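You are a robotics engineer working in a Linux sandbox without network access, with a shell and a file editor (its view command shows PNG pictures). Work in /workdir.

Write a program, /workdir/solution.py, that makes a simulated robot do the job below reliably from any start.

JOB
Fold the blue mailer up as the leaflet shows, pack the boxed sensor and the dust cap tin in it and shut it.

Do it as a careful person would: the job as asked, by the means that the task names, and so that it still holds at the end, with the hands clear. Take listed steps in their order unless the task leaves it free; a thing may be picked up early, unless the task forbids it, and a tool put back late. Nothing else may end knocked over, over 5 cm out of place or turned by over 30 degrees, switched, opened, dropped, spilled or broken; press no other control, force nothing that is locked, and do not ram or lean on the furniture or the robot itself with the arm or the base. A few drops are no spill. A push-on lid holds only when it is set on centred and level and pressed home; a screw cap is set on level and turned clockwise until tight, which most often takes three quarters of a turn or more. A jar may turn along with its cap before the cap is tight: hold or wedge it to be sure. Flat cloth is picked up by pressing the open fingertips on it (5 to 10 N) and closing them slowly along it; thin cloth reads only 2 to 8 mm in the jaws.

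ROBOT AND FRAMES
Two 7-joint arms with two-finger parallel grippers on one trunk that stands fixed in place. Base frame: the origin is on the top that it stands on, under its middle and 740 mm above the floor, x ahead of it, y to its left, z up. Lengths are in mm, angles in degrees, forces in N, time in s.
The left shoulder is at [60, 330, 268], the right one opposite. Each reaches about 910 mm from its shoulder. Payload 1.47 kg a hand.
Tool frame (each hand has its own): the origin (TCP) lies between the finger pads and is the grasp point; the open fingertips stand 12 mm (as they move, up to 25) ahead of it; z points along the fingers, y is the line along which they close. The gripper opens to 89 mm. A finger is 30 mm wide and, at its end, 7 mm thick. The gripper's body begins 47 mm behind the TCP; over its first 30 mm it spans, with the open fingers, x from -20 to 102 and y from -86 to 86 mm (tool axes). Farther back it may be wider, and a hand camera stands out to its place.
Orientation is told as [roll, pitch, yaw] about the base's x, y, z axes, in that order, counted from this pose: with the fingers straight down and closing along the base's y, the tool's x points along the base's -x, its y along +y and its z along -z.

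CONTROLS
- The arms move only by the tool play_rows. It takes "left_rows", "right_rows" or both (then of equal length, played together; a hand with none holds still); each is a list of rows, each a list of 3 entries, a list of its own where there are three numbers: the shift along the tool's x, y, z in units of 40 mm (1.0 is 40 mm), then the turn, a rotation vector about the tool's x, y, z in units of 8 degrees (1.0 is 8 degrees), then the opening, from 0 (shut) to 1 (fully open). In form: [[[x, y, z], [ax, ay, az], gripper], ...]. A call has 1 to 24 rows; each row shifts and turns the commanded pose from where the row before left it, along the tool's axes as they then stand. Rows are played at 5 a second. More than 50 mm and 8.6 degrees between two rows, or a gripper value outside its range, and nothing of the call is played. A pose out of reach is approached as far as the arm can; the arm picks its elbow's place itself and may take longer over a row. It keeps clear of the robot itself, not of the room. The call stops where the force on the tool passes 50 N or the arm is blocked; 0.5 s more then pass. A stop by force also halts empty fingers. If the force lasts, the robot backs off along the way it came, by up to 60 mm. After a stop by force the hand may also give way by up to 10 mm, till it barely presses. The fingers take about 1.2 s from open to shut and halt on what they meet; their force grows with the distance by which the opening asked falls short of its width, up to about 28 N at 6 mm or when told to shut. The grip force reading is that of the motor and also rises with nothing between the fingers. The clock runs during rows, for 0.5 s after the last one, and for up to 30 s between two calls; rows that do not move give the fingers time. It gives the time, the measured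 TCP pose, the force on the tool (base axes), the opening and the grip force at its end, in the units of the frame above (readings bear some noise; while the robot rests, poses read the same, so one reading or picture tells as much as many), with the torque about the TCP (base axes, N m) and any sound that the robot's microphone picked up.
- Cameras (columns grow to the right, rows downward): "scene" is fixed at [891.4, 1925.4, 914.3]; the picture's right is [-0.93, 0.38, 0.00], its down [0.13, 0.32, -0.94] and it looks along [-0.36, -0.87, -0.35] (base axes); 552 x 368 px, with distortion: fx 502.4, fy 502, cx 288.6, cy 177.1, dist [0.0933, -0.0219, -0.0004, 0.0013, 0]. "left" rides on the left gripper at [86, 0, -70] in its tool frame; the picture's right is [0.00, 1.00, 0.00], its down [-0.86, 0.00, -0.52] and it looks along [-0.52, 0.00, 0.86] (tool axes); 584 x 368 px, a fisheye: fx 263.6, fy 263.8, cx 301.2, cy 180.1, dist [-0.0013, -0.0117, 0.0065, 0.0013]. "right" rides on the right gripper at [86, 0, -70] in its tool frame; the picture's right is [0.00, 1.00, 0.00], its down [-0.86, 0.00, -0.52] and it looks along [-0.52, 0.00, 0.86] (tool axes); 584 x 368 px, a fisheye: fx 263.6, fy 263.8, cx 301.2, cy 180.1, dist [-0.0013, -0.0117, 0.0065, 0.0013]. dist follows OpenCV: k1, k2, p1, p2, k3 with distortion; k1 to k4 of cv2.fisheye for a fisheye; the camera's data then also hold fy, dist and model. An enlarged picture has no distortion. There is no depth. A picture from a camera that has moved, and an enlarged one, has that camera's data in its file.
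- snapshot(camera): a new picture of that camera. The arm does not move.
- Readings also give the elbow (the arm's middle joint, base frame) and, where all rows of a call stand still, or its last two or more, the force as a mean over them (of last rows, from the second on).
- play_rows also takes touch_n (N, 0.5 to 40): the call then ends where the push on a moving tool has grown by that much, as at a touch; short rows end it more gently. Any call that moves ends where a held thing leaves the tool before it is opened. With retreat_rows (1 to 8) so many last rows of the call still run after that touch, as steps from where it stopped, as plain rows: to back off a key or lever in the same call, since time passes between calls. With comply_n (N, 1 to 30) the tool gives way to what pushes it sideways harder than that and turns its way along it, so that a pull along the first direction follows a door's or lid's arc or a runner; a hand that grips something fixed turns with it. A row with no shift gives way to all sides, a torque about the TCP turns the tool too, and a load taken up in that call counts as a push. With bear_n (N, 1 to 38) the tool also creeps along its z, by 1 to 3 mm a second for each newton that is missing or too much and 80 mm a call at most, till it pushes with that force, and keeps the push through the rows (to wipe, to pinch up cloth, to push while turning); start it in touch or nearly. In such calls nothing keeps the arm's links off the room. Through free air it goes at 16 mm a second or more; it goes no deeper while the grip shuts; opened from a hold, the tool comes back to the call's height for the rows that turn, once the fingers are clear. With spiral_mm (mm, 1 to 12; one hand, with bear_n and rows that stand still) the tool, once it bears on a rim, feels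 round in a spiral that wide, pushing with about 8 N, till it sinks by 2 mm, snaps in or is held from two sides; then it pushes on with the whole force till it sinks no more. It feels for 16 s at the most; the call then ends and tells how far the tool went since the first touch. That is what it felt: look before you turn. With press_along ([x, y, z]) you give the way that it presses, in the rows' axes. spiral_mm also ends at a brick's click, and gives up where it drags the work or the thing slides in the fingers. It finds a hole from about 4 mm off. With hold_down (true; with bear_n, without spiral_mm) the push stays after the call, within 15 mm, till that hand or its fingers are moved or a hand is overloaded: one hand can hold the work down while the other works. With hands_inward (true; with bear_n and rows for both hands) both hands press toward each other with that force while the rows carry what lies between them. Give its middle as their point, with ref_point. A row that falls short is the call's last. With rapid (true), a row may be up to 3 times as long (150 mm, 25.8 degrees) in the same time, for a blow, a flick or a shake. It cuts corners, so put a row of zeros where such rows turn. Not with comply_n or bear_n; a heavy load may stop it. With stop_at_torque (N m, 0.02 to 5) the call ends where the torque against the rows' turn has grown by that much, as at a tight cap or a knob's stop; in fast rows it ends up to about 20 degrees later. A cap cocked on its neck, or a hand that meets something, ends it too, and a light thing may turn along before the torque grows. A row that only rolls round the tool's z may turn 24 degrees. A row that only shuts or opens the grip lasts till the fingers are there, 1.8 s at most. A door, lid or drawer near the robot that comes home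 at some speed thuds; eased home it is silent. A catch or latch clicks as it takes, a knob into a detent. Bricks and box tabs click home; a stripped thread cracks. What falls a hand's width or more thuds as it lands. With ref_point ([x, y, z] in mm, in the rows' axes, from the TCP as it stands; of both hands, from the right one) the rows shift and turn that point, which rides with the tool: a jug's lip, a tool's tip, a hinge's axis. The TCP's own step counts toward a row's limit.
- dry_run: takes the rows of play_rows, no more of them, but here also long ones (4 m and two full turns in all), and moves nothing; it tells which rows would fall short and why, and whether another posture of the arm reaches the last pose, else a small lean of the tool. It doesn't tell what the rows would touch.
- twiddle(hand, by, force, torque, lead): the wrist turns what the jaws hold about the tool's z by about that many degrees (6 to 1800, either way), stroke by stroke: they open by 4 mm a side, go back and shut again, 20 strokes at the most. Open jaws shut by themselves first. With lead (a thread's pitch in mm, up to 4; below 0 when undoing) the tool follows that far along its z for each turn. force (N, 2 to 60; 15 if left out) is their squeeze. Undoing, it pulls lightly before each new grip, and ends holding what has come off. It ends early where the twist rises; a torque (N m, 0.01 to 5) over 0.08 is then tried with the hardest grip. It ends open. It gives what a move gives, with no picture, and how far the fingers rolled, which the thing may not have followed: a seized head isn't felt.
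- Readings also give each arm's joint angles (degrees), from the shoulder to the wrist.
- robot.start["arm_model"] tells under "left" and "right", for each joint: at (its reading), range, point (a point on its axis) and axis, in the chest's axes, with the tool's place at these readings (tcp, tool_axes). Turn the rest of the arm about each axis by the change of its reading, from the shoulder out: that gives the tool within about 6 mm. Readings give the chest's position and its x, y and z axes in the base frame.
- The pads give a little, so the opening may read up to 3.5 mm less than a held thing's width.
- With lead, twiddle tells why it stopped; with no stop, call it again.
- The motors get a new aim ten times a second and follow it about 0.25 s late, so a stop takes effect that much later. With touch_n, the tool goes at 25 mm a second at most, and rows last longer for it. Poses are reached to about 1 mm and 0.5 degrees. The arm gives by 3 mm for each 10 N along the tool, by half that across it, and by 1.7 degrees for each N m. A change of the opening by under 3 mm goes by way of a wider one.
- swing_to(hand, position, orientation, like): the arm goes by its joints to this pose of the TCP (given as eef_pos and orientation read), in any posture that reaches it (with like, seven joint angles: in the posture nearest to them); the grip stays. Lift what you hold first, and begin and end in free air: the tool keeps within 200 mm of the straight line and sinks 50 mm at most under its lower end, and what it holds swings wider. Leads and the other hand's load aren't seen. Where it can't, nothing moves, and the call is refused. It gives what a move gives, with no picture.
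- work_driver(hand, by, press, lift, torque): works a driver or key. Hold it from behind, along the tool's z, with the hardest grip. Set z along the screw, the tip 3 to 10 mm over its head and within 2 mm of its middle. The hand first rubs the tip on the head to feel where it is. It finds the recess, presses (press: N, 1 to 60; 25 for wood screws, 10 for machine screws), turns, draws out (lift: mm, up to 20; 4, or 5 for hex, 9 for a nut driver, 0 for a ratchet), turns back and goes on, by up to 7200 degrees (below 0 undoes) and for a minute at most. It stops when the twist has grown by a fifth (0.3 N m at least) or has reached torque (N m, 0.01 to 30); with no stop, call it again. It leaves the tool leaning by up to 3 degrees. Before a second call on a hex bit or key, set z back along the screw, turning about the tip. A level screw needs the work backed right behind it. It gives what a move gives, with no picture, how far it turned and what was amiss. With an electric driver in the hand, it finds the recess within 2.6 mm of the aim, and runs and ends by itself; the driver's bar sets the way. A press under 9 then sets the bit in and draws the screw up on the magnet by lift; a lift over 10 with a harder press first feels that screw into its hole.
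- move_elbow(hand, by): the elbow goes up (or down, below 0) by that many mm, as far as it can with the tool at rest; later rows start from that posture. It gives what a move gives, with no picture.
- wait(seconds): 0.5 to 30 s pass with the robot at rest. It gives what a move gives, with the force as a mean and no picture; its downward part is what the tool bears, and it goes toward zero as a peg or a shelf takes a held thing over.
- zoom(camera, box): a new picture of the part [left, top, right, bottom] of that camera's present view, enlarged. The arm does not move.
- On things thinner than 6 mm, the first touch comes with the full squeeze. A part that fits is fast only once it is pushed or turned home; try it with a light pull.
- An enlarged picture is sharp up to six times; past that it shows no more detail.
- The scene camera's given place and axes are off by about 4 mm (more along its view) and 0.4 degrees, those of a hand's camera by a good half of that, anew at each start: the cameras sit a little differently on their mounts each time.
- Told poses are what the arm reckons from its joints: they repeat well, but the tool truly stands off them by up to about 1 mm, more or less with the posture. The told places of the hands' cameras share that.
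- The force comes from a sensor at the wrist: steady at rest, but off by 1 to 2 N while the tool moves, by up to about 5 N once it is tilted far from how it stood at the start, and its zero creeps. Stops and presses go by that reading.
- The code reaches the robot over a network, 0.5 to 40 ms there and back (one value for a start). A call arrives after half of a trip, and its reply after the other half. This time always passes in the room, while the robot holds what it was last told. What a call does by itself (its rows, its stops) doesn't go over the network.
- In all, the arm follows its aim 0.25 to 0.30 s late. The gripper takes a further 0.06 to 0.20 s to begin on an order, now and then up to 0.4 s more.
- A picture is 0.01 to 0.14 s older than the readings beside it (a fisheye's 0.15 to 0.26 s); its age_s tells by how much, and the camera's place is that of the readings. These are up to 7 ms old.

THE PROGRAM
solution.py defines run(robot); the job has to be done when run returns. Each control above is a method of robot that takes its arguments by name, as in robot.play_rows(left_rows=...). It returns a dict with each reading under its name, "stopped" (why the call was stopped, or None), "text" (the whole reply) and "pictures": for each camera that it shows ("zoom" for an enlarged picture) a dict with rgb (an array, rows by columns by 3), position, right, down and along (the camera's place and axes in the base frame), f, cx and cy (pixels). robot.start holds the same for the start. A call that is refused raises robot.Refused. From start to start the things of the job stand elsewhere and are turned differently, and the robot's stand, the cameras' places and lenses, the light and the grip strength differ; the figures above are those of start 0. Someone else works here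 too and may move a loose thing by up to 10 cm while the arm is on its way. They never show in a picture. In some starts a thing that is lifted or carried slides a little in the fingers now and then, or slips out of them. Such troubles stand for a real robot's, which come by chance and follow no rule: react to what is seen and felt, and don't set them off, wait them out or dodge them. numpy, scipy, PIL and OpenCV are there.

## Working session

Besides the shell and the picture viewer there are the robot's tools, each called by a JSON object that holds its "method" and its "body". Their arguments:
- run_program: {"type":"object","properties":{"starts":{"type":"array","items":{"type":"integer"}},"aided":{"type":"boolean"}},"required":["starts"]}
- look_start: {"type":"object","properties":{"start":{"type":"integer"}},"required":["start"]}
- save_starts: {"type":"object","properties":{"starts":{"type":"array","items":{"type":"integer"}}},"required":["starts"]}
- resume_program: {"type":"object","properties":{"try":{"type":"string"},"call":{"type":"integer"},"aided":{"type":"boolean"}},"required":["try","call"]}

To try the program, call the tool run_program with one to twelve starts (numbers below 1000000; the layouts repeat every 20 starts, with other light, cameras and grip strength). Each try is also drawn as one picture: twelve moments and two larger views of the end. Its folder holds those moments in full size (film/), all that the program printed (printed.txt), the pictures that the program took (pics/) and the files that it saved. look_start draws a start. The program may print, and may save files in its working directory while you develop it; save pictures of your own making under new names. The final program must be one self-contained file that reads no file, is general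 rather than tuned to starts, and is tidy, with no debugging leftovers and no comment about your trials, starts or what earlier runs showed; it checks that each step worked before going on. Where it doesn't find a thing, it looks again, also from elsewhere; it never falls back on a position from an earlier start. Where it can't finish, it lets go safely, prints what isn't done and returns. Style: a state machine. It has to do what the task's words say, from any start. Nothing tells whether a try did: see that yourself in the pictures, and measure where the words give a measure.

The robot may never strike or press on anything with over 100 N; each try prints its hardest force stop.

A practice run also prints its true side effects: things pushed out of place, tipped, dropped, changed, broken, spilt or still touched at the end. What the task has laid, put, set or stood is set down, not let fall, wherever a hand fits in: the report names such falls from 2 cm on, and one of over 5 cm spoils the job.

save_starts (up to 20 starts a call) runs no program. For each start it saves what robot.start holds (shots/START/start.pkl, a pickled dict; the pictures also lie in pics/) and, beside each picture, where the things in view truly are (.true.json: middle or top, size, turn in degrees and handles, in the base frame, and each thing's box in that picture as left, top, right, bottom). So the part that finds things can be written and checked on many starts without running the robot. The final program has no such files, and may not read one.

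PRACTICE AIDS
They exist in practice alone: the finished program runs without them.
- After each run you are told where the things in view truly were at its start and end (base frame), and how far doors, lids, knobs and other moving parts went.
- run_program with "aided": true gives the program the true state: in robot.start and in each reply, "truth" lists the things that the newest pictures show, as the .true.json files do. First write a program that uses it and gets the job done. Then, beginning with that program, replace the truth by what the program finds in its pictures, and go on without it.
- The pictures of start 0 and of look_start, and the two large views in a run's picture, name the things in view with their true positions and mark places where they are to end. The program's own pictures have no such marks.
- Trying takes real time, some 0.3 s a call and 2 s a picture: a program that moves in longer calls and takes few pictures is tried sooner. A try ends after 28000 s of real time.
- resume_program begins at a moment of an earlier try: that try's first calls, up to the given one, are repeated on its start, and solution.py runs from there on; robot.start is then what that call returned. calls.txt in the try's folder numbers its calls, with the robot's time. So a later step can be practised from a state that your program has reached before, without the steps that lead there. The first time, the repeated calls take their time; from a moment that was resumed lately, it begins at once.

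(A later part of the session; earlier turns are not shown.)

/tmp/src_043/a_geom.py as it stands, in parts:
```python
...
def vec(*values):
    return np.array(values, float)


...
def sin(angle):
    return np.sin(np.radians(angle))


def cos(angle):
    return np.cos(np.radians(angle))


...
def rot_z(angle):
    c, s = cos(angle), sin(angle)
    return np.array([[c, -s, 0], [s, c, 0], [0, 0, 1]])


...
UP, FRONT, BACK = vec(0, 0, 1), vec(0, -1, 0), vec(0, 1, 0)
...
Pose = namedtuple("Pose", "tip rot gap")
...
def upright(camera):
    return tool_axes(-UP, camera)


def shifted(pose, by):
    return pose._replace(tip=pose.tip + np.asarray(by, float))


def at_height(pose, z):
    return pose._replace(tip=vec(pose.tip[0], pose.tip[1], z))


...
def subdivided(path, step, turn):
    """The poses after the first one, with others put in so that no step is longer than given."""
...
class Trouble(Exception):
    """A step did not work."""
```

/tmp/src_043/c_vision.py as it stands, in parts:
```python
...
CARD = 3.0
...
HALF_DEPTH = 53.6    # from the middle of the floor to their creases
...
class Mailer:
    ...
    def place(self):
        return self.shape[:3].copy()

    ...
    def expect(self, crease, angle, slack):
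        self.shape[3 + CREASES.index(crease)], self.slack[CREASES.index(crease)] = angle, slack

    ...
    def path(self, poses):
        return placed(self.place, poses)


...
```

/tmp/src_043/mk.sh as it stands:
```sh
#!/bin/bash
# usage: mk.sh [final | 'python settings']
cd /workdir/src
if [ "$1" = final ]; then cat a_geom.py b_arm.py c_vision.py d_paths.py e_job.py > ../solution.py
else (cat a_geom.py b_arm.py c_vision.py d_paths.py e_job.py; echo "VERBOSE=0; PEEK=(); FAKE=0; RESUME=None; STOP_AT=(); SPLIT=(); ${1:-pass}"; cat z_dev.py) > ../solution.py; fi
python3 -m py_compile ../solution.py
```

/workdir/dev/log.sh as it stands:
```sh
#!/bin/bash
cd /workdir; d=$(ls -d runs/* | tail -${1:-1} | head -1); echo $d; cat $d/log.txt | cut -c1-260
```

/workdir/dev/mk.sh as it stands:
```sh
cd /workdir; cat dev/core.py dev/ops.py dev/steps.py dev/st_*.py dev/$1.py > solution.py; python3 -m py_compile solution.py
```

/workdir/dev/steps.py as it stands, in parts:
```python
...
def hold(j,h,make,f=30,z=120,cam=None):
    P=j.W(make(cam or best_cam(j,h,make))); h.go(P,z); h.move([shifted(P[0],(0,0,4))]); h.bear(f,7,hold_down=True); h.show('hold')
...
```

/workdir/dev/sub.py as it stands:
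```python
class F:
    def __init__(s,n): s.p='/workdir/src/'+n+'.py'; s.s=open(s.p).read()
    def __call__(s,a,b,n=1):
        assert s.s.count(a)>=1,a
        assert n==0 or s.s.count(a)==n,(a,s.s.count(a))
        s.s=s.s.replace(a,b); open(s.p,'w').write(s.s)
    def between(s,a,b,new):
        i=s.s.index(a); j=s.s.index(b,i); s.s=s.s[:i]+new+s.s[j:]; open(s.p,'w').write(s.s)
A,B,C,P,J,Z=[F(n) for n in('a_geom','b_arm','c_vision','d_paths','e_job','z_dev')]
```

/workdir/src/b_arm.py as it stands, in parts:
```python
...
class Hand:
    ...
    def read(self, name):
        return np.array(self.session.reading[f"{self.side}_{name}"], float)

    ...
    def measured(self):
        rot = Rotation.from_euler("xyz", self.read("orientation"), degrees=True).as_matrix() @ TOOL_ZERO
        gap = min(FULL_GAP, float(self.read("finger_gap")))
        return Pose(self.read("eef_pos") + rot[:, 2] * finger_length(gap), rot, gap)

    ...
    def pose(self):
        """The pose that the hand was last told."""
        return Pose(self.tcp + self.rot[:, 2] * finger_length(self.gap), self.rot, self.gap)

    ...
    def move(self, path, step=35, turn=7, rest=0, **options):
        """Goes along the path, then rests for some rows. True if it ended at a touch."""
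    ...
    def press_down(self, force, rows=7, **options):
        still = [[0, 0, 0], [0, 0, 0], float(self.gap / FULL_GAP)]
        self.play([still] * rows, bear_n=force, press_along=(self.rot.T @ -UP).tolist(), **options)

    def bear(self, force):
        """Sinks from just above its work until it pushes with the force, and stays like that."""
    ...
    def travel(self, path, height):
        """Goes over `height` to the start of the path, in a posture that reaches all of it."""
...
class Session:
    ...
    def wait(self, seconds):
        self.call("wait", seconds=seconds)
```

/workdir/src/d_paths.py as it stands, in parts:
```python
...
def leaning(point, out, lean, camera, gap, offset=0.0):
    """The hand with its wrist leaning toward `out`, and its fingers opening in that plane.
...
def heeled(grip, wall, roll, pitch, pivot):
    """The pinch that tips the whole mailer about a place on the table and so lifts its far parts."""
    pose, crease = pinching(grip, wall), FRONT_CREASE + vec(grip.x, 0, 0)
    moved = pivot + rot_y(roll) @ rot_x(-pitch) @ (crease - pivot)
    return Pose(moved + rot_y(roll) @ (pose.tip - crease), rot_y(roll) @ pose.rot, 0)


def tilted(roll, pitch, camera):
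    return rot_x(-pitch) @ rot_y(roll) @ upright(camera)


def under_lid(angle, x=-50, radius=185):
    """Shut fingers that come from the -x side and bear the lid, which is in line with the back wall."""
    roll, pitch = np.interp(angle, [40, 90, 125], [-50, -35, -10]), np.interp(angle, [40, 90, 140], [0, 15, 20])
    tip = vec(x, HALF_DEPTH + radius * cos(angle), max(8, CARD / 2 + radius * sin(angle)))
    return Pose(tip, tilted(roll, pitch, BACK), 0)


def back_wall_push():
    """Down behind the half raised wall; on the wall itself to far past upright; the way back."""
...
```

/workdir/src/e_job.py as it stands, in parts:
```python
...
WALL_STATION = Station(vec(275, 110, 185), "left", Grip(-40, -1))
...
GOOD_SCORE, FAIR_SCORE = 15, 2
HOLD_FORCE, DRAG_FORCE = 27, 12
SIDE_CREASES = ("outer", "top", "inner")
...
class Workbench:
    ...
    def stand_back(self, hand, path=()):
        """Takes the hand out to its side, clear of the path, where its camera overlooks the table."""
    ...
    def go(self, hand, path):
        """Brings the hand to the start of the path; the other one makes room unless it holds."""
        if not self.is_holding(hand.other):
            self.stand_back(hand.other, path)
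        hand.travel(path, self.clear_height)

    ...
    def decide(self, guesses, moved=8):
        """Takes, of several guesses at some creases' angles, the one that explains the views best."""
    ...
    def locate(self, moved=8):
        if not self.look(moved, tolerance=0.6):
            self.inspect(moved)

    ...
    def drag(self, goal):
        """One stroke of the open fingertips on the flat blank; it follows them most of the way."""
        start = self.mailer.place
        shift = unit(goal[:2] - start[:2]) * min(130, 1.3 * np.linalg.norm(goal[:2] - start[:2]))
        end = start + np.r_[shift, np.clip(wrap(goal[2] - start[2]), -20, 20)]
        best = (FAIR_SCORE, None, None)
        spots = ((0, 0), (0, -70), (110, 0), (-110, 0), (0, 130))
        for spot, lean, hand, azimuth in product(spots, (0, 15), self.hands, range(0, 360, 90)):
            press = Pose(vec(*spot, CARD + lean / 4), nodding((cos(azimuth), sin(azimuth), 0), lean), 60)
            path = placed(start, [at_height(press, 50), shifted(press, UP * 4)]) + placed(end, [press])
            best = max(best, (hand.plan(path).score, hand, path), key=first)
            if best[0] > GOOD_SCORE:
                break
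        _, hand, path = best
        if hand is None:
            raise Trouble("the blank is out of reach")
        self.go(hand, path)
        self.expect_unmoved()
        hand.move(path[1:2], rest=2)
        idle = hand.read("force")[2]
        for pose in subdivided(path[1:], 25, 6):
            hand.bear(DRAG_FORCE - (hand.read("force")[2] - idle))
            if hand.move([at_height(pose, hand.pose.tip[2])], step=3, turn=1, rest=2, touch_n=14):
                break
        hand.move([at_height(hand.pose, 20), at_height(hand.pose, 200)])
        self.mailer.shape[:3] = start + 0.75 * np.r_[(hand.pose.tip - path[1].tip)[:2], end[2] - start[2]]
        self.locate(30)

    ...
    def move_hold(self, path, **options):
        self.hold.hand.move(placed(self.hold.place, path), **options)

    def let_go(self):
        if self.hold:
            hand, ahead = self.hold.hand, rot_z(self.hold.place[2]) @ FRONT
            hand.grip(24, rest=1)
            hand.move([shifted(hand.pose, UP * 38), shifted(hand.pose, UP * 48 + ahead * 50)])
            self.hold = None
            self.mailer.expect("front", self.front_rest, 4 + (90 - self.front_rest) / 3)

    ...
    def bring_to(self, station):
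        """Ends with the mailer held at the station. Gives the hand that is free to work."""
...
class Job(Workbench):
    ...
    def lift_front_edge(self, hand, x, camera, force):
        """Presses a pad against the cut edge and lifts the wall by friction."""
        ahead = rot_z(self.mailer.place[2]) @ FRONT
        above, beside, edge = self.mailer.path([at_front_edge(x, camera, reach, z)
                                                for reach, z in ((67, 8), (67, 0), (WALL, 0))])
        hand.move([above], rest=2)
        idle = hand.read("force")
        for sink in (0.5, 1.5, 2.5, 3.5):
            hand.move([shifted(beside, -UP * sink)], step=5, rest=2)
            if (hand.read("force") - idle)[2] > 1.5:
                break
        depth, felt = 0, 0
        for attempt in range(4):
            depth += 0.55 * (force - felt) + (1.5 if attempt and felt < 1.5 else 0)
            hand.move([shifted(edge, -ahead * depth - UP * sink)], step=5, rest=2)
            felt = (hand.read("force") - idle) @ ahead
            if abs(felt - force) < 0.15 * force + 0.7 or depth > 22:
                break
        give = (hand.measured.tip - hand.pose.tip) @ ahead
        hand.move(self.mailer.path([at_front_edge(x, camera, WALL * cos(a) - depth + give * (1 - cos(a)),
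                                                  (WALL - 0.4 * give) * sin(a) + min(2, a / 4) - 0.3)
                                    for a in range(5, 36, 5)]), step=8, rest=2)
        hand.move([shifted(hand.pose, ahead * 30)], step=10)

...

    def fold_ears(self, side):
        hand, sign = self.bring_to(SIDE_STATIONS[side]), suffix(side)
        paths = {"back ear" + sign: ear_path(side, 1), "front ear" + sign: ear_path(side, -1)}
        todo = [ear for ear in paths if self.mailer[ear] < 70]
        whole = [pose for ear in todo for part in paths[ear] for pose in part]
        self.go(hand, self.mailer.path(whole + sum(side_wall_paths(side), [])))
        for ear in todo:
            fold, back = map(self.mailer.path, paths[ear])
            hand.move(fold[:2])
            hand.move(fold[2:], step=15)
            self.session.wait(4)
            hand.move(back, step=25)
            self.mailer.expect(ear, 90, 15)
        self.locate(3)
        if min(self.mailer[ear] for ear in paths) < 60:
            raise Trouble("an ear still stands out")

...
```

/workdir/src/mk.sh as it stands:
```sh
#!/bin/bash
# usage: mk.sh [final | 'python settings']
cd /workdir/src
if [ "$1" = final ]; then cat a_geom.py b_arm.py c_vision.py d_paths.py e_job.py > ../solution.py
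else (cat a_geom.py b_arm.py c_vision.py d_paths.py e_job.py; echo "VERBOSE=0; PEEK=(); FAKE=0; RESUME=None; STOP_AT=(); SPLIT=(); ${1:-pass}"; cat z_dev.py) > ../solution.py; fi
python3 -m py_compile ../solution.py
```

View /workdir/runs/054_start13/film.png

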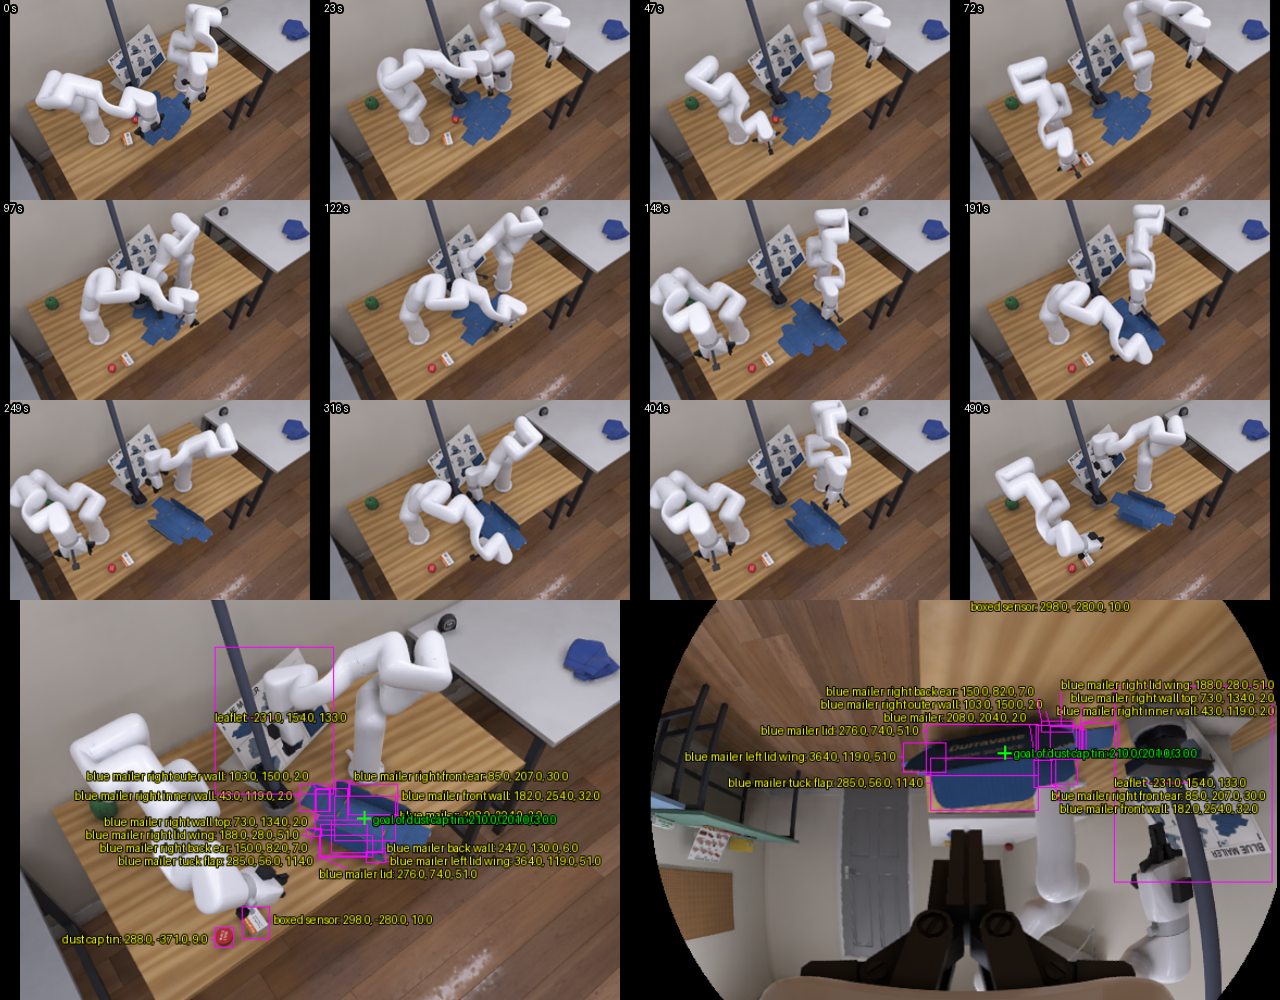

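```bash
cd /workdir; f=runs/045_start9/solution.py; awk '/def raise_back/{p=1} /def fold_ears/{p=0} p' $f; awk '/^def under_lid/{p=1} /^def from_side/{p=0} p' $f;  src/mk.sh 'TRIES=1; PEEK=("raise_back","start_back"); SPLIT=("lift, step","rise, step"); RESUME=[("054_start13",108)]; STOP_AT=("fold the left ears",)'
```

```text
    def raise_back(self):
        """The holder tips the blank so that a finger gets under the lid, which levers the back wall up."""
        lever = self.bring_to(WALL_STATION)
        holder, grip, _ = self.hold
        rise, push, back = back_wall_push()
        angle = max(0, self.mailer["back"] - 15)
        entry = [under_lid(angle, -150), under_lid(angle)]
        self.go(lever, self.mailer.path(entry + [under_lid(20)] + rise))
        tipping = [heeled(grip, 80, 17 * t, 11 * t, vec(60, 271, 0)) for t in (0, 0.3, 0.6, 1)]
        if not angle:
            self.move_hold(tipping)
        lever.move(self.mailer.path(entry[1:]), rest=1)
        self.move_hold(tipping[2::-1] if not angle else tipping[:1])
        holder.grip(24, rest=0)
        self.hold = None
        floor = Pose(vec(0, 0, 8), upright((-1, 0, 0)), 0)
        holder.move(self.mailer.path([Pose(vec(grip.x, -66, 72), floor.rot, 24), shifted(floor, (-10, -15, 64)), floor]),
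                    rest=2)
        holder.bear(HOLD_FORCE)
        self.mailer.expect_all({"front": (84, 6), "back": (max(angle, 8), 4), "lid": (3, 6)})
        self.look()
        lever.move(self.mailer.path([under_lid(a) for a in range(10, 71, 10) if a > angle]), step=25, rest=2)
        lever.move(self.mailer.path([under_lid(a) for a in (55, 40, 28)]))
        self.mailer.expect("back", 35, 10)
        flap = Pose(vec(183, -2, CARD + 4), nodding((cos(25), -sin(25), 0), 5), 62)
        holder.travel(self.mailer.path([at_height(flap, 60), flap]), 110)
        holder.move(self.mailer.path([flap]), rest=2)
        holder.bear(HOLD_FORCE)
        self.look()
        if self.mailer["back"] < 20:
            raise Trouble("the back wall did not come up")
        lever.move(self.mailer.path(rise), step=30)
        for seconds in (12, 25):
            lever.move(self.mailer.path(push), step=15)
            lever.press_down(18, rows=10)
            self.session.wait(seconds)
            lever.move(self.mailer.path(back[:-1]), step=30, rest=3)
            self.mailer.expect_all({"back": (85, 6), "back ear+": (-8, 8), "back ear-": (-8, 8)})
            self.look()
            if self.mailer["back"] > 80:
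                break
            lever.move(self.mailer.path(back[-2::-1]), step=30)
        else:
            lever.move(self.mailer.path(back[:-1]), step=30)
        lever.move(self.mailer.path(back[-1:] + [shifted(back[-1], (-120, 120, 60))]))
        holder.move([shifted(holder.pose, UP * 20), at_height(holder.pose, 130)])
        self.locate()
        if self.mailer["back"] < 74:
            raise Trouble("the back wall does not stay up")

def under_lid(angle, x=-50, radius=185):
    """Shut fingers that come from the -x side and bear the lid, which is in line with the back wall."""
    roll, pitch = np.interp(angle, [40, 90, 125], [-50, -35, -10]), np.interp(angle, [40, 90, 140], [0, 15, 20])
    tip = vec(x, HALF_DEPTH + radius * cos(angle), max(8, CARD / 2 + radius * sin(angle)))
    return Pose(tip, tilted(roll, pitch, BACK), 0)


def back_wall_push():
    """Over the top by the lid, down to the wall itself and far past upright; the way back."""
    def on_wall(angle, radius, pitch, roll=-5):
        rot = tilted(roll, pitch, BACK)
        return Pose(on_flap(vec(0, HALF_DEPTH, CARD / 2), BACK, angle, radius) + rot[:, 0] * 16, rot, 0)

    rise = [under_lid(a) for a in range(40, 91, 10)] + [under_lid(100, -40, 175), under_lid(110, -25, 150)]
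    rise += [on_wall(115, 110, 20, -15), on_wall(122, 80, 15, -10), on_wall(130, 52, 10)]
    back = [(130, 52, 10), (110, 54, 20), (90, 56, 25), (70, 60, 35), (70, 140, 35)]
    return rise, [on_wall(140, 50, 5), on_wall(145, 50, 0)], [on_wall(*step) for step in back]
```

{"method": "resume_program", "body": {"try": "054_start13", "call": 108, "aided": true}}

```text
start 13: the program ran to its end; ended at 269 s after 85 calls; force stops 0; side effects: none; picture: runs/055_start13/film.png
truly, at the start (base frame, mm): blue mailer middle [205.0, 85.0, 2.0], turned 107.0 degrees; boxed sensor middle [188.0, -208.0, 10.0], turned 163.0 degrees; blue mailer inside top [202.0, 84.0, 3.0], turned 107.0 degrees; dust cap tin middle [101.0, -92.0, 11.0], turned -47.0 degrees; blue mailer front wall middle [285.0, 110.0, 2.0], turned to -0.0 degrees (shut 90.0, open 0.0); blue mailer right front ear middle [252.0, 213.0, 2.0], turned to -0.0 degrees (shut 90.0, open 0.0); blue mailer left inner wall middle [261.0, -93.0, 2.0], turned to 0.0 degrees (shut 90.0, open 0.0); blue mailer left front ear middle [317.0, 6.0, 2.0], turned to -0.0 degrees (shut 90.0, open 0.0); blue mailer left wall top middle [251.0, -61.0, 2.0], turned to 0.0 degrees (shut 90.0, open 0.0); blue mailer left outer wall middle [241.0, -29.0, 2.0], turned to 0.0 degrees (shut 90.0, open 0.0); blue mailer right outer wall middle [170.0, 198.0, 2.0], turned to -0.0 degrees (shut 90.0, open 0.0); blue mailer right wall top middle [160.0, 231.0, 2.0], turned to 0.0 degrees (shut 90.0, open 0.0); blue mailer left back ear middle [159.0, -43.0, 2.0], turned to 0.0 degrees (shut 90.0, open 0.0); blue mailer right inner wall middle [150.0, 263.0, 2.0], turned to 0.0 degrees (shut 90.0, open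 0.0); blue mailer back wall middle [125.0, 60.0, 2.0], turned to -0.0 degrees (shut 90.0, open 0.0); blue mailer right back ear middle [94.0, 164.0, 2.0], turned to 0.0 degrees (shut 90.0, open 0.0)
truly, at the end (base frame, mm): blue mailer middle [263.0, 147.0, 2.0], turned -167.0 degrees; boxed sensor middle [298.0, -280.0, 10.0], turned -180.0 degrees; blue mailer inside top [264.0, 143.0, 3.0], turned -167.0 degrees; dust cap tin middle [288.0, -371.0, 9.0], turned -46.0 degrees; blue mailer tuck flap middle [308.0, -45.0, 112.0], turned to 39.5 degrees (shut 90.0, open 0.0); blue mailer lid middle [298.0, -1.0, 54.0], turned to 19.4 degrees (shut 90.0, open 0.0); blue mailer front wall middle [250.0, 202.0, 32.0], turned to 85.6 degrees (shut 90.0, open 0.0); blue mailer left lid wing middle [394.0, 22.0, 54.0], turned to 0.1 degrees (shut 90.0, open 0.0); blue mailer right lid wing middle [201.0, -23.0, 54.0], turned to 0.9 degrees (shut 90.0, open 0.0); blue mailer back wall middle [282.0, 67.0, 12.0], turned to 19.0 degrees (shut 90.0, open 0.0); blue mailer left front ear middle [355.0, 229.0, 30.0], turned to -7.2 degrees (shut 90.0, open 0.0); blue mailer right front ear middle [144.0, 180.0, 30.0], turned to -7.2 degrees (shut 90.0, open 0.0); blue mailer left back ear middle [387.0, 93.0, 11.0], turned to 0.1 degrees (shut 90.0, open 0.0); blue mailer right back ear middle [176.0, 44.0, 11.0], turned to 0.5 degrees (shut 90.0, open 0.0); blue mailer left outer wall middle [379.0, 175.0, 2.0], turned to -0.1 degrees (shut 90.0, open 0.0); blue mailer right outer wall middle [147.0, 120.0, 2.0], turned to 0.0 degrees (shut 90.0, open 0.0)
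truly, parts that move: blue mailer front wall turns from 90 (shut) to 0 (open) degrees: -0 at the start, -0 to 144.7 on the way, 85.6 at the end; blue mailer right front ear turns from 90 (shut) to 0 (open) degrees: -0 at the start, -18.7 to -0 on the way, -7.2 at the end; blue mailer left inner wall turns from 90 (shut) to 0 (open) degrees: 0 at the start, 0 to 0 on the way, -0 at the end; blue mailer left front ear turns from 90 (shut) to 0 (open) degrees: -0 at the start, -18.7 to -0 on the way, -7.2 at the end; blue mailer left wall top turns from 90 (shut) to 0 (open) degrees: 0 at the start, -0.1 to 0 on the way, -0.1 at the end; blue mailer left outer wall turns from 90 (shut) to 0 (open) degrees: 0 at the start, -1.3 to 0.8 on the way, -0.1 at the end; blue mailer right outer wall turns from 90 (shut) to 0 (open) degrees: -0 at the start, -0.3 to 2.4 on the way, 0 at the end; blue mailer right wall top turns from 90 (shut) to 0 (open) degrees: 0 at the start, -0.4 to 1.5 on the way, -0.4 at the end
```

```bash
cd /workdir; sh dev/log.sh 1 | cut -c1-170
```

```text
runs/055_start13
== raise the back wall call108 t163.7 real267
   <.move(entry[1:], rest=1) F[-0. -0. -0.] O[-0. -0. -1.] g0 z9> t171 [ 256.  102. -175.] tilt19 f70 fe+-7 fe--7
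   <r.move(self.mailer.path([Pose F[ 0. -1.  1.] O[-0. -0. -1.] g0 z8> t176 [ 274.  110. -176.] tilt5 f86 b4 l2
   <r.bear(HOLD_FORCE) F[ 6. -8. 28.] O[-0.  0. -1.] g0 z2> t180 [ 274.  110. -177.] b8 l6
   <(lift, step=9,#0 F[-1. -1. -2.] O[ 6. -8. 27.] g0> t182 [ 274.  109. -177.] b14 l10
   <(lift, step=9,#1 F[-2.  1. -2.] O[ 6. -7. 27.] g0> t183  b22
   <(lift, step=9,#2 F[-2. -0. -2.] O[ 5. -6. 26.] g0> t184  b32 t2
   <(lift, step=9,#3 F[-1.  0. -2.] O[ 5. -6. 26.] g0> t186  b41
   <(lift, step=9,#4 F[-0.  1.  0.] O[ 5. -6. 26.] g0> t187 [ 274.  108. -177.] b51
   <(lift, step=9,#5 F[-1.  1. -1.] O[ 5. -6. 26.] g0> t189 [ 275.  108. -177.] b61
   <(lift, step=9,#6 F[-0.  1. -0.] O[ 5. -6. 26.] g0> t190  b70
   <.move(lift[-3:1:-1]) F[-0. -0.  0.] O[ 5. -5. 25.] g0 z95> t192  b38 l2
   <r.move([shifted(holder.pose,  F[ 0. -0.  0.] O[ 0. -0. -0.] g0 z13> t193 [ 274.  109. -177.] 
   <r.move(self.mailer.path([flap F[-0. -0. -0.] O[-0.  0. -0.] g0 z8> t201 [ 273.  110. -178.] 
   <r.bear(HOLD_FORCE) F[ -2. -10.  27.] O[-0.  0. -0.] g0 z2> t205 [ 273.  110. -177.] 
   <(rise, step=15#0 F[ 0.  0. -0.] O[ -2. -10.  27.] g0> t206 [ 273.  110. -177.] tilt1 b45
   <(rise, step=15#1 F[-0.  0. -0.] O[ -2. -10.  27.] g0> t207 [ 273.  110. -177.] tilt3 b52 l4 o+2
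   <(rise, step=15#2 F[-0.  1. -0.] O[ -2. -10.  27.] g0> t209 [ 273.  110. -177.] tilt4 b61 l6
   <(rise, step=15#3 F[-0.  1. -1.] O[ -2. -10.  27.] g0> t210 [ 273.  110. -177.] tilt5 b69 l8
   <(rise, step=15#4 F[-0.  1. -0.] O[ -2. -10.  27.] g0> t211  b80
   <(rise, step=15#5 F[ 0. -0. -0.] O[ -2. -10.  27.] g0> t212 [ 273.  110. -177.] b28 l-0 o+-0
   <(rise, step=15#6 F[-0. -0. -0.] O[ -2. -10.  27.] g0> t213  
   <(rise, step=15#7 F[ 0. -0. -0.] O[-2. -9. 26.] g0> t215  
   <(rise, step=15#8 F[-0. -0. -0.] O[ -2. -10.  26.] g0> t216  
   <(rise, step=15#9 F[ 0. -0. -0.] O[-2. -9. 26.] g0> t219  
   <.move(rise[:0:-1]) F[-0. -0.  0.] O[-2. -9. 26.] g0 z145> t222  
   <.move(behind) F[-7. 11.  6.] O[ 2. -8. 25.] g0 z39> t225 [ 270.  121. -174.] b15 l10 t8
   <.move(push, step=15) F[-2.  6.  8.] O[ 3. -6. 24.] g0 z35> t228 [ 264.  143. -168.] b42 t96
   <.press_down(18, rows=10) F[-5.  4.  6.] O[ 4. -6. 24.] g0 z14> t230 [ 262.  147. -167.] b12 l47 t91
   <.move(back, step=30) F[ 0. -1. -0.] O[ 3. -6. 24.] g0 z44> t245  l17 t42
   <.move([behind[1], shifted(beh F[-0. -1. -0.] O[ 3. -6. 24.] g0 z204> t247  b19 l19 t40
   <r.move([shifted(holder.pose,  F[-0. -0. -0.] O[ 0. -1. -1.] g0 z130> t249 [ 263.  147. -167.] 
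  L1 t250 [264. 145. 193.] err[-0.8  2.5 -0.4] ag0.49 o59594 d0.8 f87/86 b45/19 l-6/19 t0/40 fe+-7/-7 be+-8/0 fe--7 be--10
  L2 t250 [267. 135. 189.] err[-1.3 13.  -4.2] ag0.19 o54299 d1.9 b58/19 be+-2/0
  L3 t250 [264. 143. 192.] err[-0.6  3.7 -0.8] ag0.49 o59552 d1.1 b45/19 be+-9/0
  L4 t269 [264. 148. 193.] err[-1.3 -0.3  0.1] ag0.80 o42622 d0.5 b32/19 fe--8/-7
Could not raise the back wall: the back wall does not stay up.
Not done: raise the back wall, fold the left ears, lock the left wall, fold the right ears, lock the right wall, pack the sensor, pack the tin, fold the right wing, fold 
end t 269.4 real 525
```

```bash
cd /workdir; for s in 14 2 6; do echo "## $s"; awk '/== raise the front/{p=1} /== set the front/{exit} p' runs/054_start$s/log.txt | grep -v "refused\|REACH" | cut -c1-100 | sed 's/ag0.* d0.[0-9]//' | head -32; done; sed -n '/^5[3-9] \|^6[0-9] /p' runs/054_start14/calls.txt | tr '\n' ';'
```

```text
## 14
== raise the front wall call53 t77.4 real129
  L2 t78 [147. 165.  59.] err[1.4 0.8 0.1]  
  L3 t87 [146. 164.  59.] err[0.5 1.9 0.2]  
  L4 t97 [148. 163.  60.] err[0.2 2.  0.5]  
  L5 t101 [148. 163.  59.] err[-0.2  2.5  0.4]  
  L6 t110 [151. 161.  60.] err[0.5 1.9 0.7]  
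Could not raise the front wall: the right hand did not get to its work.
== raise the front wall call89 t118.7 real222
  L7 t120 [153. 160.  60.] err[ 0.6 -0.3  0.8]  
  L8 t130 [150. 162.  60.] err[0.4 2.3 0.7]  
  L9 t140 [153. 159.  60.] err[ 0.5  2.  -0.1]  
  L10 t144 [153. 159.  60.] err[ 0.3  2.3 -0.2]  
  L11 t152 [156. 158.  60.] err[0.7 2.3 0.1]  
  L12 t158 [158. 158.  60.] err[ 1.5  1.3 -0. ]  
  L13 t167 [160. 155.  60.] err[0.9 0.2 0.5]  
Could not raise the front wall: the right hand did not get to its work.
== raise the front wall call137 t178.4 real366
  L14 t179 [161. 154.  61.] err[ 0.7 -0.5  0.8]  
  L15 t192 [160. 155.  60.] err[1.3 0.2 0.5]  
  L16 t204 [161. 153.  61.] err[0.5 0.8 0.6]  
  L17 t207 [162. 153.  61.] err[1.  1.  0.5]  
  L18 t219 [163. 152.  61.] err[ 0.9  0.1 -0.3]  
  L19 t232 [164. 152.  61.] err[ 0.8 -0.2 -0.1]  
  L20 t241 [163. 152.  61.] err[ 0.1  0.1 -0.3]  
    STOP 250.0 stopped in row 3 (right hand): the force on the tool passed its limit  raise_front/li
Could not raise the front wall: the left hand was stopped: stopped in row 3 (right hand): the force 
Not done: raise the front wall, set the front wall, raise the back wall, fold the left ears, lock th
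end t 261.4 real 525
## 2
== raise the front wall call53 t79.2 real131
  L2 t80 [224. 204.  41.] err[ 1.8  0.4 -0.1]  
  L3 t88 [225. 204.  41.] err[ 1.8 -0.8 -0.1]  
  L4 t98 [227. 200.  41.] err[ 1.7 -1.2 -0.7]  
  L5 t102 [227. 201.  41.] err[ 1.6 -0.6 -0.7]  
  L6 t112 [229. 198.  41.] err[ 1.2 -1.  -0.5]  
  L7 t116 [228. 198.  42.] err[ 0.7 -0.4 -0.5]  
    STOP 123.7 stopped in row 2 (left hand): the held thing left the tool; the comman raise_front/dr
  L8 t127 [230. 195.  42.] err[ 1.7 -1.1 -0.1]  
  L9 t132 [231. 196.  42.] err[ 2.8 -1.1 -0.1]  
  L10 t141 [232. 192.  42.] err[ 1.6 -2.4 -0.7]  
  L11 t144 [232. 194.  42.] err[ 2.8 -1.7 -0.8]  
  L12 t155 [233. 191.  43.] err[ 2.1 -2.  -0.5]  
  L13 t158 [233. 192.  42.] err[ 3.  -1.4 -0.5]  
  L14 t168 [234. 189.  43.] err[ 1.6 -2.1 -0.3]  
  L15 t171 [234. 190.  43.] err[ 2.7 -1.3 -0.3]  
  L16 t181 [235. 187.  43.] err[ 1.9 -1.9 -0. ]  
  L17 t185 [235. 188.  43.] err[ 2.9 -1.2 -0.1]  
  L18 t195 [236. 185.  43.] err[ 1.7 -2.1  0.2]  
  L19 t205 [234. 186.  43.] err[1.5 0.1 0.1]  
  L20 t215 [237. 188.  43.] err[ 1.9 -2.4  0.2]  
    STOP 222.0 stopped in row 3 (right hand): the force on the tool passed its limit  raise_front/li
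Could not raise the front wall: the left hand was stopped: stopped in row 3 (right hand): the force 
== raise the front wall call190 t227.3 real517
  L21 t228 [233. 193.  43.] err[ 1.5 -0.1 -0.1]  
  L22 t243 [234. 193.  43.] err[ 2.1 -1.2 -0.1]  
  L23 t253 [235. 189.  43.] err[ 1.5 -1.8  0.2]  
  L24 t256 [236. 190.  43.] err[ 2.5 -1.3  0.2]  
  L25 t266 [237. 185.  44.] err[ 1.6 -2.  -0.3]  
  L26 t274 [235. 185.  44.] err[ 0.6 -0.2 -0.2]  
  L27 t293 [237. 174.  45.] err[-0.2 -0.5 -0.2]  
  L28 t301 [238. 175.  45.] err[ 1.5  0.1 -0.3]  
## 6
== raise the front wall call66 t92.2 real159
  L2 t93 [211. 130.  90.] err[-0.4  0.5  0.3]  
  L3 t100 [210. 129.  90.] err[-0.9  0.5  0.3]  
  L4 t108 [212. 132.  90.] err[-0.1 -0.2  0.2]  
    STOP 114.2 stopped in row 3 (right hand): the force on the tool passed its limit  raise_front/li
Could not raise the front wall: the left hand was stopped: stopped in row 3 (right hand): the force 
== raise the front wall call89 t119.3 real228
  L5 t120 [207. 131.  90.] err[-0.7  0.2  0. ]  
  L6 t135 [207. 132.  90.] err[ 0.3 -0.3  0.1]  
  L7 t145 [211. 127.  90.] err[-0.6 -0.6  0.3]  
  L8 t155 [209. 127.  90.] err[-0.9  0.7  0.3]  
  L9 t164 [211. 130.  90.] err[-0.4 -0.7  0.3]  
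  L10 t179 [207. 129.  89.] err[-1.7 -0.1 -0.5]  f14/12
  L11 t188 [206. 130.  89.] err[-1.3  0.5 -0.5]  f51/50
53 77.4 s snapshot;54 78.4 s wait;55 78.4 s snapshot;56 78.5 s snapshot;57 80.2 s play_rows;58 82.3 s play_rows;59 84.5 s swing_to;60 85.6 s play_rows;61 86.6 s wait;62 86.7 s snapshot;63 86.7 s snapshot;64 88.2 s play_rows;65 89.3 s play_rows;66 90.4 s play_rows;67 92.2 s play_rows;68 93.3 s play_rows;69 94.5 s play_rows;
```

```bash
cd /workdir; cat > /tmp/e.py <<'EOF'
exec(open('/workdir/dev/sub.py').read())
J("""        for pose in subdivided(path[1:], 25, 6):
            hand.bear(DRAG_FORCE - (hand.read("force")[2] - idle))
            if hand.move([at_height(pose, hand.pose.tip[2])], step=3, turn=1, rest=2, touch_n=14):
                break
""","""        for pose in subdivided(path[1:], 6, 2):
            hand.bear(DRAG_FORCE - (hand.read("force")[2] - idle))
            hand.move([at_height(pose, hand.pose.tip[2])], rest=2)
""")
J("HOLD_FORCE, DRAG_FORCE = 27, 12","HOLD_FORCE, DRAG_FORCE = 27, 10")
J("start + 0.75 * np.r_[(hand.pose.tip - path[1].tip)[:2], end[2] - start[2]]","start + 0.75 * (end - start)")
J("""        for attempt in range(4):
            depth += 0.55 * (force - felt) + (1.5 if attempt and felt < 1.5 else 0)
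""","""        for _ in range(8):
            depth += min(3, 0.4 * (force - felt))
""")
P.between("def under_lid(","def back_wall_push",'''def under_lid(angle, outside=0):
    """Shut fingers that come from the -x side and bear the lid, which is in line with the back wall."""
    roll, pitch = np.interp(angle, [40, 90, 125], [-50, -35, -10]), np.interp(angle, [40, 90, 140], [0, 15, 20])
    x = np.interp(angle, [20, 60, 90], [-50, -33, -10]) - outside
    tip = vec(x, HALF_DEPTH + 185 * cos(angle), max(8, CARD / 2 + 185 * sin(angle)))
    return Pose(tip, tilted(roll, pitch, BACK), 0)


''')
J.between("    def raise_back(self):","    def fold_ears(self, side):",'''    def measure_back(self, angles):
        """Finds the back wall's angle, which lies near one of those given."""
        self.decide([{"back": (angle, 10), "lid": (2, 5), "back ear+": (-5, 6), "back ear-": (-5, 6)}
                     for angle in angles], moved=6)
        return self.mailer["back"]

    def raise_back(self):
        """A finger levers the back wall up by the lid, and then creases it from behind."""
        if self.retry:
            for hand in self.hands:
                self.stand_back(hand)
            self.measure_back((3, 30, 60, 85))
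        lever = self.bring_to(WALL_STATION)
        holder, angle = lever.other, self.mailer["back"]
        behind, push, back = map(self.mailer.path, back_wall_push())
        rise = self.mailer.path([under_lid(a) for a in range(40, 131, 10)])
        if angle < 52:
            self.start_back(lever, holder, rise[:6] + behind)
        else:
            self.let_go()
            self.go(lever, behind)
        flap = self.mailer.path([leaning((198, 0, CARD + 5), (1, 0, 0), 8, -1, 0)])[0]
        holder.travel([at_height(flap, 60), flap], 110 if angle < 52 else self.clear_height)
        holder.move([flap], rest=2)
        holder.bear(HOLD_FORCE)
        if angle < 52:
            if self.measure_back((3, 35)) < 20:
                raise Trouble("the back wall did not come up")
            lever.move(rise, step=15, rest=10)
            lever.move(rise[:0:-1])
            if self.measure_back((35, 68)) < 52:
                raise Trouble("the lid slid off the finger")
        if lever.move(behind, touch_n=10):
            raise Trouble("the finger does not get behind the back wall")
        lever.move(push, step=15)
        lever.press_down(18, rows=10)
        self.session.wait(25 if self.retry else 12)
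        lever.move(back, step=30)
        lever.move([behind[1], shifted(behind[0], rot_z(self.mailer.place[2]) @ vec(-120, 60, 80))])
        holder.move([shifted(holder.pose, UP * 20), at_height(holder.pose, 130)])
        self.measure_back((30, 60, 86))
        self.locate()
        if self.mailer["back"] < 76:
            raise Trouble("the back wall does not stay up")

    def start_back(self, lever, holder, later):
        """The holder tips the blank so that a finger gets under the lid, which is lifted part of the way."""
        grip, angle = self.hold.grip, max(0, self.mailer["back"] - 18)
        entry = self.mailer.path([under_lid(angle, 100), under_lid(angle)])
        lift = self.mailer.path([under_lid(a) for a in range(10, 71, 10) if a > angle])
        self.go(lever, entry + lift[:3] + later)
        tipping = [heeled(grip, 80, 17 * t, 11 * t, vec(60, 271, 0)) for t in (0, 0.3, 0.6, 1)[:1 if angle else 4]]
        self.move_hold(tipping, rest=2)
        if holder.measured.gap < 1.2:
            raise Trouble("the front wall slipped out of the fingers")
        lever.move(entry[1:], rest=1)
        self.move_hold(tipping[::-1])
        holder.grip(24, rest=0)
        self.hold = None
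        self.mailer.expect("front", 84, 6)
        floor = Pose(vec(0, 10, 8), upright((-1, 0, 0)), 0)
        holder.move(self.mailer.path([Pose(vec(grip.x, -66, 72), floor.rot, 24), shifted(floor, (-10, -25, 64)), floor]),
                    rest=2)
        holder.bear(HOLD_FORCE)
        lever.move(lift, step=9, rest=2)
        lever.move(self.mailer.path([under_lid(a) for a in (55, 40, 28)]))
        self.mailer.expect("back", 35, 10)
        holder.move([shifted(holder.pose, UP * 20)])

''')
EOF
python3 /tmp/e.py; src/mk.sh 'TRIES=1; PEEK=("raise_back",); SPLIT=("rise, step",); RESUME=[("054_start13",108)]; STOP_AT=("fold the left ears",)'; sed -n '/== raise the back/,$p' runs/054_start18/log.txt | sed -n '11,22p' | cut -c1-150
```

```text
Could not raise the back wall: the back wall does not stay up.
== raise the back wall call156 t277.5 real560
  L18 t280 [279.  87. 188.] err[ 0.6 -1.3 -0.2] ag0.99 o41744 d0.3 b2/0 be+-3/0 be--3/0
  L19 t286 [279.  88. 188.] err[ 0.7 -1.6 -0.2] ag0.97 o46980 d0.4 
  L20 t296 [274. 111. 185.] err[ 1.5 -1.2 -0.1] ag0.88 o72994 d0.4 f91/90
  L21 t388 [269. 109. 179.] err[-1.2 -0.6  0.1] ag0.47 o33413 d0.5 f78/75 b84/0 fe+-3/-4 be--8/0
  L22 t388 [269. 109. 179.] err[-1.2 -0.6  0.1] ag0.47 o33523 d0.5 l3 be+-8/0
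  L23 t388 [269. 108. 179.] err[-0.8 -0.  -0.1] ag0.43 o33746 d0.8 b75/0 be+-14/0
  L24 t408 [267. 109. 179.] err[ 0.8 -0.9  0.2] ag0.46 o26803 d0.5 b82/0 be+-8/0
  L25 t408 [267. 109. 179.] err[ 0.8 -0.9  0.2] ag0.46 o26806 d0.5 
  L26 t408 [267. 109. 179.] err[ 0.8 -0.9  0.2] ag0.46 o26813 d0.5 
  L27 t418 [267. 109. 179.] err[ 0.8 -1.   0.2] ag0.46 o28527 d0.5 b74/0 be+-15/0
```

{"method": "resume_program", "body": {"try": "054_start13", "call": 108, "aided": true}}

```text
start 13: the program ran to its end; ended at 261 s after 69 calls; force stops 0; side effects: none; picture: runs/056_start13/film.png
truly, at the start (base frame, mm): blue mailer middle [205.0, 85.0, 2.0], turned 107.0 degrees; boxed sensor middle [188.0, -208.0, 10.0], turned 163.0 degrees; blue mailer inside top [202.0, 84.0, 3.0], turned 107.0 degrees; dust cap tin middle [101.0, -92.0, 11.0], turned -47.0 degrees; blue mailer front wall middle [285.0, 110.0, 2.0], turned to -0.0 degrees (shut 90.0, open 0.0); blue mailer right front ear middle [252.0, 213.0, 2.0], turned to -0.0 degrees (shut 90.0, open 0.0); blue mailer left inner wall middle [261.0, -93.0, 2.0], turned to 0.0 degrees (shut 90.0, open 0.0); blue mailer left front ear middle [317.0, 6.0, 2.0], turned to -0.0 degrees (shut 90.0, open 0.0); blue mailer left wall top middle [251.0, -61.0, 2.0], turned to 0.0 degrees (shut 90.0, open 0.0); blue mailer left outer wall middle [241.0, -29.0, 2.0], turned to 0.0 degrees (shut 90.0, open 0.0); blue mailer right outer wall middle [170.0, 198.0, 2.0], turned to -0.0 degrees (shut 90.0, open 0.0); blue mailer right wall top middle [160.0, 231.0, 2.0], turned to 0.0 degrees (shut 90.0, open 0.0); blue mailer left back ear middle [159.0, -43.0, 2.0], turned to 0.0 degrees (shut 90.0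, open 0.0); blue mailer right inner wall middle [150.0, 263.0, 2.0], turned to 0.0 degrees (shut 90.0, open 0.0); blue mailer back wall middle [125.0, 60.0, 2.0], turned to -0.0 degrees (shut 90.0, open 0.0); blue mailer right back ear middle [94.0, 164.0, 2.0], turned to 0.0 degrees (shut 90.0, open 0.0)
truly, at the end (base frame, mm): blue mailer middle [274.0, 111.0, 2.0], turned -178.0 degrees; boxed sensor middle [298.0, -280.0, 10.0], turned -180.0 degrees; blue mailer inside top [274.0, 107.0, 3.0], turned -178.0 degrees; dust cap tin middle [288.0, -371.0, 9.0], turned -46.0 degrees; blue mailer right lid wing middle [176.0, 51.0, 115.0], turned to 0.9 degrees (shut 90.0, open 0.0); blue mailer right inner wall middle [88.0, 104.0, 2.0], turned to 0.3 degrees (shut 90.0, open 0.0); blue mailer right wall top middle [121.0, 105.0, 2.0], turned to -0.3 degrees (shut 90.0, open 0.0); blue mailer right back ear middle [168.0, 47.0, 30.0], turned to -13.0 degrees (shut 90.0, open 0.0); blue mailer right front ear middle [163.0, 165.0, 30.0], turned to -7.2 degrees (shut 90.0, open 0.0); blue mailer right outer wall middle [155.0, 106.0, 2.0], turned to 0.0 degrees (shut 90.0, open 0.0); blue mailer lid middle [276.0, 54.0, 114.0], turned to 1.0 degrees (shut 90.0, open 0.0); blue mailer tuck flap middle [276.0, 53.0, 193.0], turned to 1.3 degrees (shut 90.0, open 0.0); blue mailer back wall middle [276.0, 56.0, 32.0], turned to 88.0 degrees (shut 90.0, open 0.0); blue mailer left lid wing middle [375.0, 58.0, 115.0], turned to 0.1 degrees (shut 90.0, open 0.0); blue mailer front wall middle [271.0, 166.0, 32.0], turned to 85.7 degrees (shut 90.0, open 0.0); blue mailer left back ear middle [384.0, 55.0, 30.0], turned to -13.0 degrees (shut 90.0, open 0.0)
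truly, parts that move: blue mailer front wall turns from 90 (shut) to 0 (open) degrees: -0 at the start, -0 to 89.8 on the way, 85.7 at the end; blue mailer right front ear turns from 90 (shut) to 0 (open) degrees: -0 at the start, -7.3 to -0 on the way, -7.2 at the end; blue mailer left inner wall turns from 90 (shut) to 0 (open) degrees: 0 at the start, 0 to 0 on the way, -0 at the end; blue mailer left front ear turns from 90 (shut) to 0 (open) degrees: -0 at the start, -7.3 to -0 on the way, -7.3 at the end; blue mailer left wall top turns from 90 (shut) to 0 (open) degrees: 0 at the start, 0 to 0 on the way, -0 at the end; blue mailer left outer wall turns from 90 (shut) to 0 (open) degrees: 0 at the start, -0.2 to 0.7 on the way, -0.1 at the end; blue mailer right outer wall turns from 90 (shut) to 0 (open) degrees: -0 at the start, -0 to 2.8 on the way, 0 at the end; blue mailer right wall top turns from 90 (shut) to 0 (open) degrees: 0 at the start, -0.4 to 4.5 on the way, -0.3 at the end
```

```bash
cd /workdir; sh dev/log.sh 1 | cut -c1-150
```

```text
runs/056_start13
== raise the back wall call108 t163.7 real6
   <r.move([flap], rest=2) F[ 0. -0.  0.] O[-0. -0. -0.] g0 z8> t199 [ 274.  110. -178.] f86 b36 l2 t2 fe+-7
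   <r.bear(HOLD_FORCE) F[ -2. -10.  26.] O[-0.  0. -0.] g0 z2> t203  
  L1 t204 [275. 109. 182.] err[-0.7  1.2 -0.1] ag0.13 o27820 d1.3 f86/86 b3/36 fe+-7/-7 be+-5/0 fe--7 be--5/0
  L2 t204 [275. 109. 182.] err[-0.7  1.   0. ] ag0.47 o60336 d1.3 b39/36
   <(rise, step=15#0 F[ 0.  0. -1.] O[ -1. -10.  26.] g0> t206 [ 274.  110. -178.] tilt3 b44 o+2
   <(rise, step=15#1 F[-0.  1. -0.] O[ -1. -10.  27.] g0> t207 [ 273.  110. -178.] tilt5 b52 l4
   <(rise, step=15#2 F[-0.  1. -0.] O[ -1. -10.  26.] g0> t209 [ 273.  110. -178.] tilt7 b60 l6 t+2 i+2
   <(rise, step=15#3 F[-0.  1. -1.] O[ -1. -10.  26.] g0> t210 [ 272.  110. -178.] tilt9 b69 l7 be+-2
   <(rise, step=15#4 F[-0.  1. -0.] O[ -1. -10.  26.] g0> t211 [ 272.  110. -178.] tilt10 b80 t+4
   <(rise, step=15#5 F[-0.  1. -0.] O[ -1. -10.  26.] g0> t212 [ 271.  110. -178.] tilt11 b92 i+4
   <(rise, step=15#6 F[-0.  0. -0.] O[-1. -9. 27.] g0> t214 [ 274.  110. -178.] b100 o+0 t+-0 i+0
   <(rise, step=15#7 F[-0.  0. -0.] O[-1. -9. 26.] g0> t215  b109
   <(rise, step=15#8 F[0. 0. 0.] O[-1. -9. 26.] g0> t216  b119 fe--7
   <(rise, step=15#9 F[1. 0. 0.] O[-1. -9. 26.] g0> t219  b128
   <.move(rise[:0:-1]) F[-0. -0. -0.] O[-1. -9. 26.] g0 z144> t222  b66 l1
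  L3 t223 [275. 110. 182.] err[-0.8  0.4  0.3] ag0.54 o69946 d0.3 b42/66 be+3/-1 be--0/0
  L4 t223 [275. 110. 182.] err[-0.7  0.5  0.2] ag0.74 o81263 d0.3 b66/66 be+-2/-1
   <ver.move(behind, touch_n=10): F[ 0. -1. -0.] O[-1. -9. 26.] g0 z38> t233 [ 274.  109. -178.] 
   <.move(push, step=15) F[1. 5. 7.] O[-1. -8. 25.] g0 z35> t235 [ 274.  111. -178.] b139 be+-4 be--3
   <.press_down(18, rows=10) F[ 4.  3. 15.] O[-1. -8. 25.] g0 z30> t238  b146 be+-20 be--20
   <.move(back, step=30) F[ 0. -1. -0.] O[-1. -7. 25.] g0 z39> t252  b88 be+-13 be--13
   <.move([behind[1], shifted(beh F[-0. -1. -1.] O[-1. -7. 25.] g0 z200> t255  
   <r.move([shifted(holder.pose,  F[-0. -0. -0.] O[ 0. -1. -0.] g0 z129> t256  
  L5 t258 [275. 109. 182.] err[-0.6  1.5  0.1] ag0.95 o69190 d0.3 b86/88 l5/1 be+-8/-13 be--11/-13
  L6 t258 [275. 109. 182.] err[-0.6  1.6  0.1] ag0.95 o69243 d0.3 
  L7 t258 [275. 109. 182.] err[-0.6  1.6  0.1] ag0.96 o69283 d0.3 
  L8 t261 [275. 109. 182.] err[-0.6  1.6  0.1] ag0.96 o69271 d0.3 
== fold the left ears call177 t260.6 real256
end t 260.6 real 256
```

```bash
cd /workdir; src/mk.sh 'PEEK=("start_back","raise_side")'; python3 dev/fake2.py 2 14 2>&1 | tail -6 | cut -c1-200
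```

```text
#### start 14
Could not raise the back wall: the back wall did not come up.
Could not raise the back wall: the back wall did not come up.
Could not raise the back wall: the back wall did not come up.
Not done: raise the back wall, fold the left ears, lock the left wall, fold the right ears, lock the right wall, pack the sensor, pack the tin, fold the right wing, fold the tuck flap, fold the left w
t 394 calls 298 swings 12 warns 0 cpu 6
```

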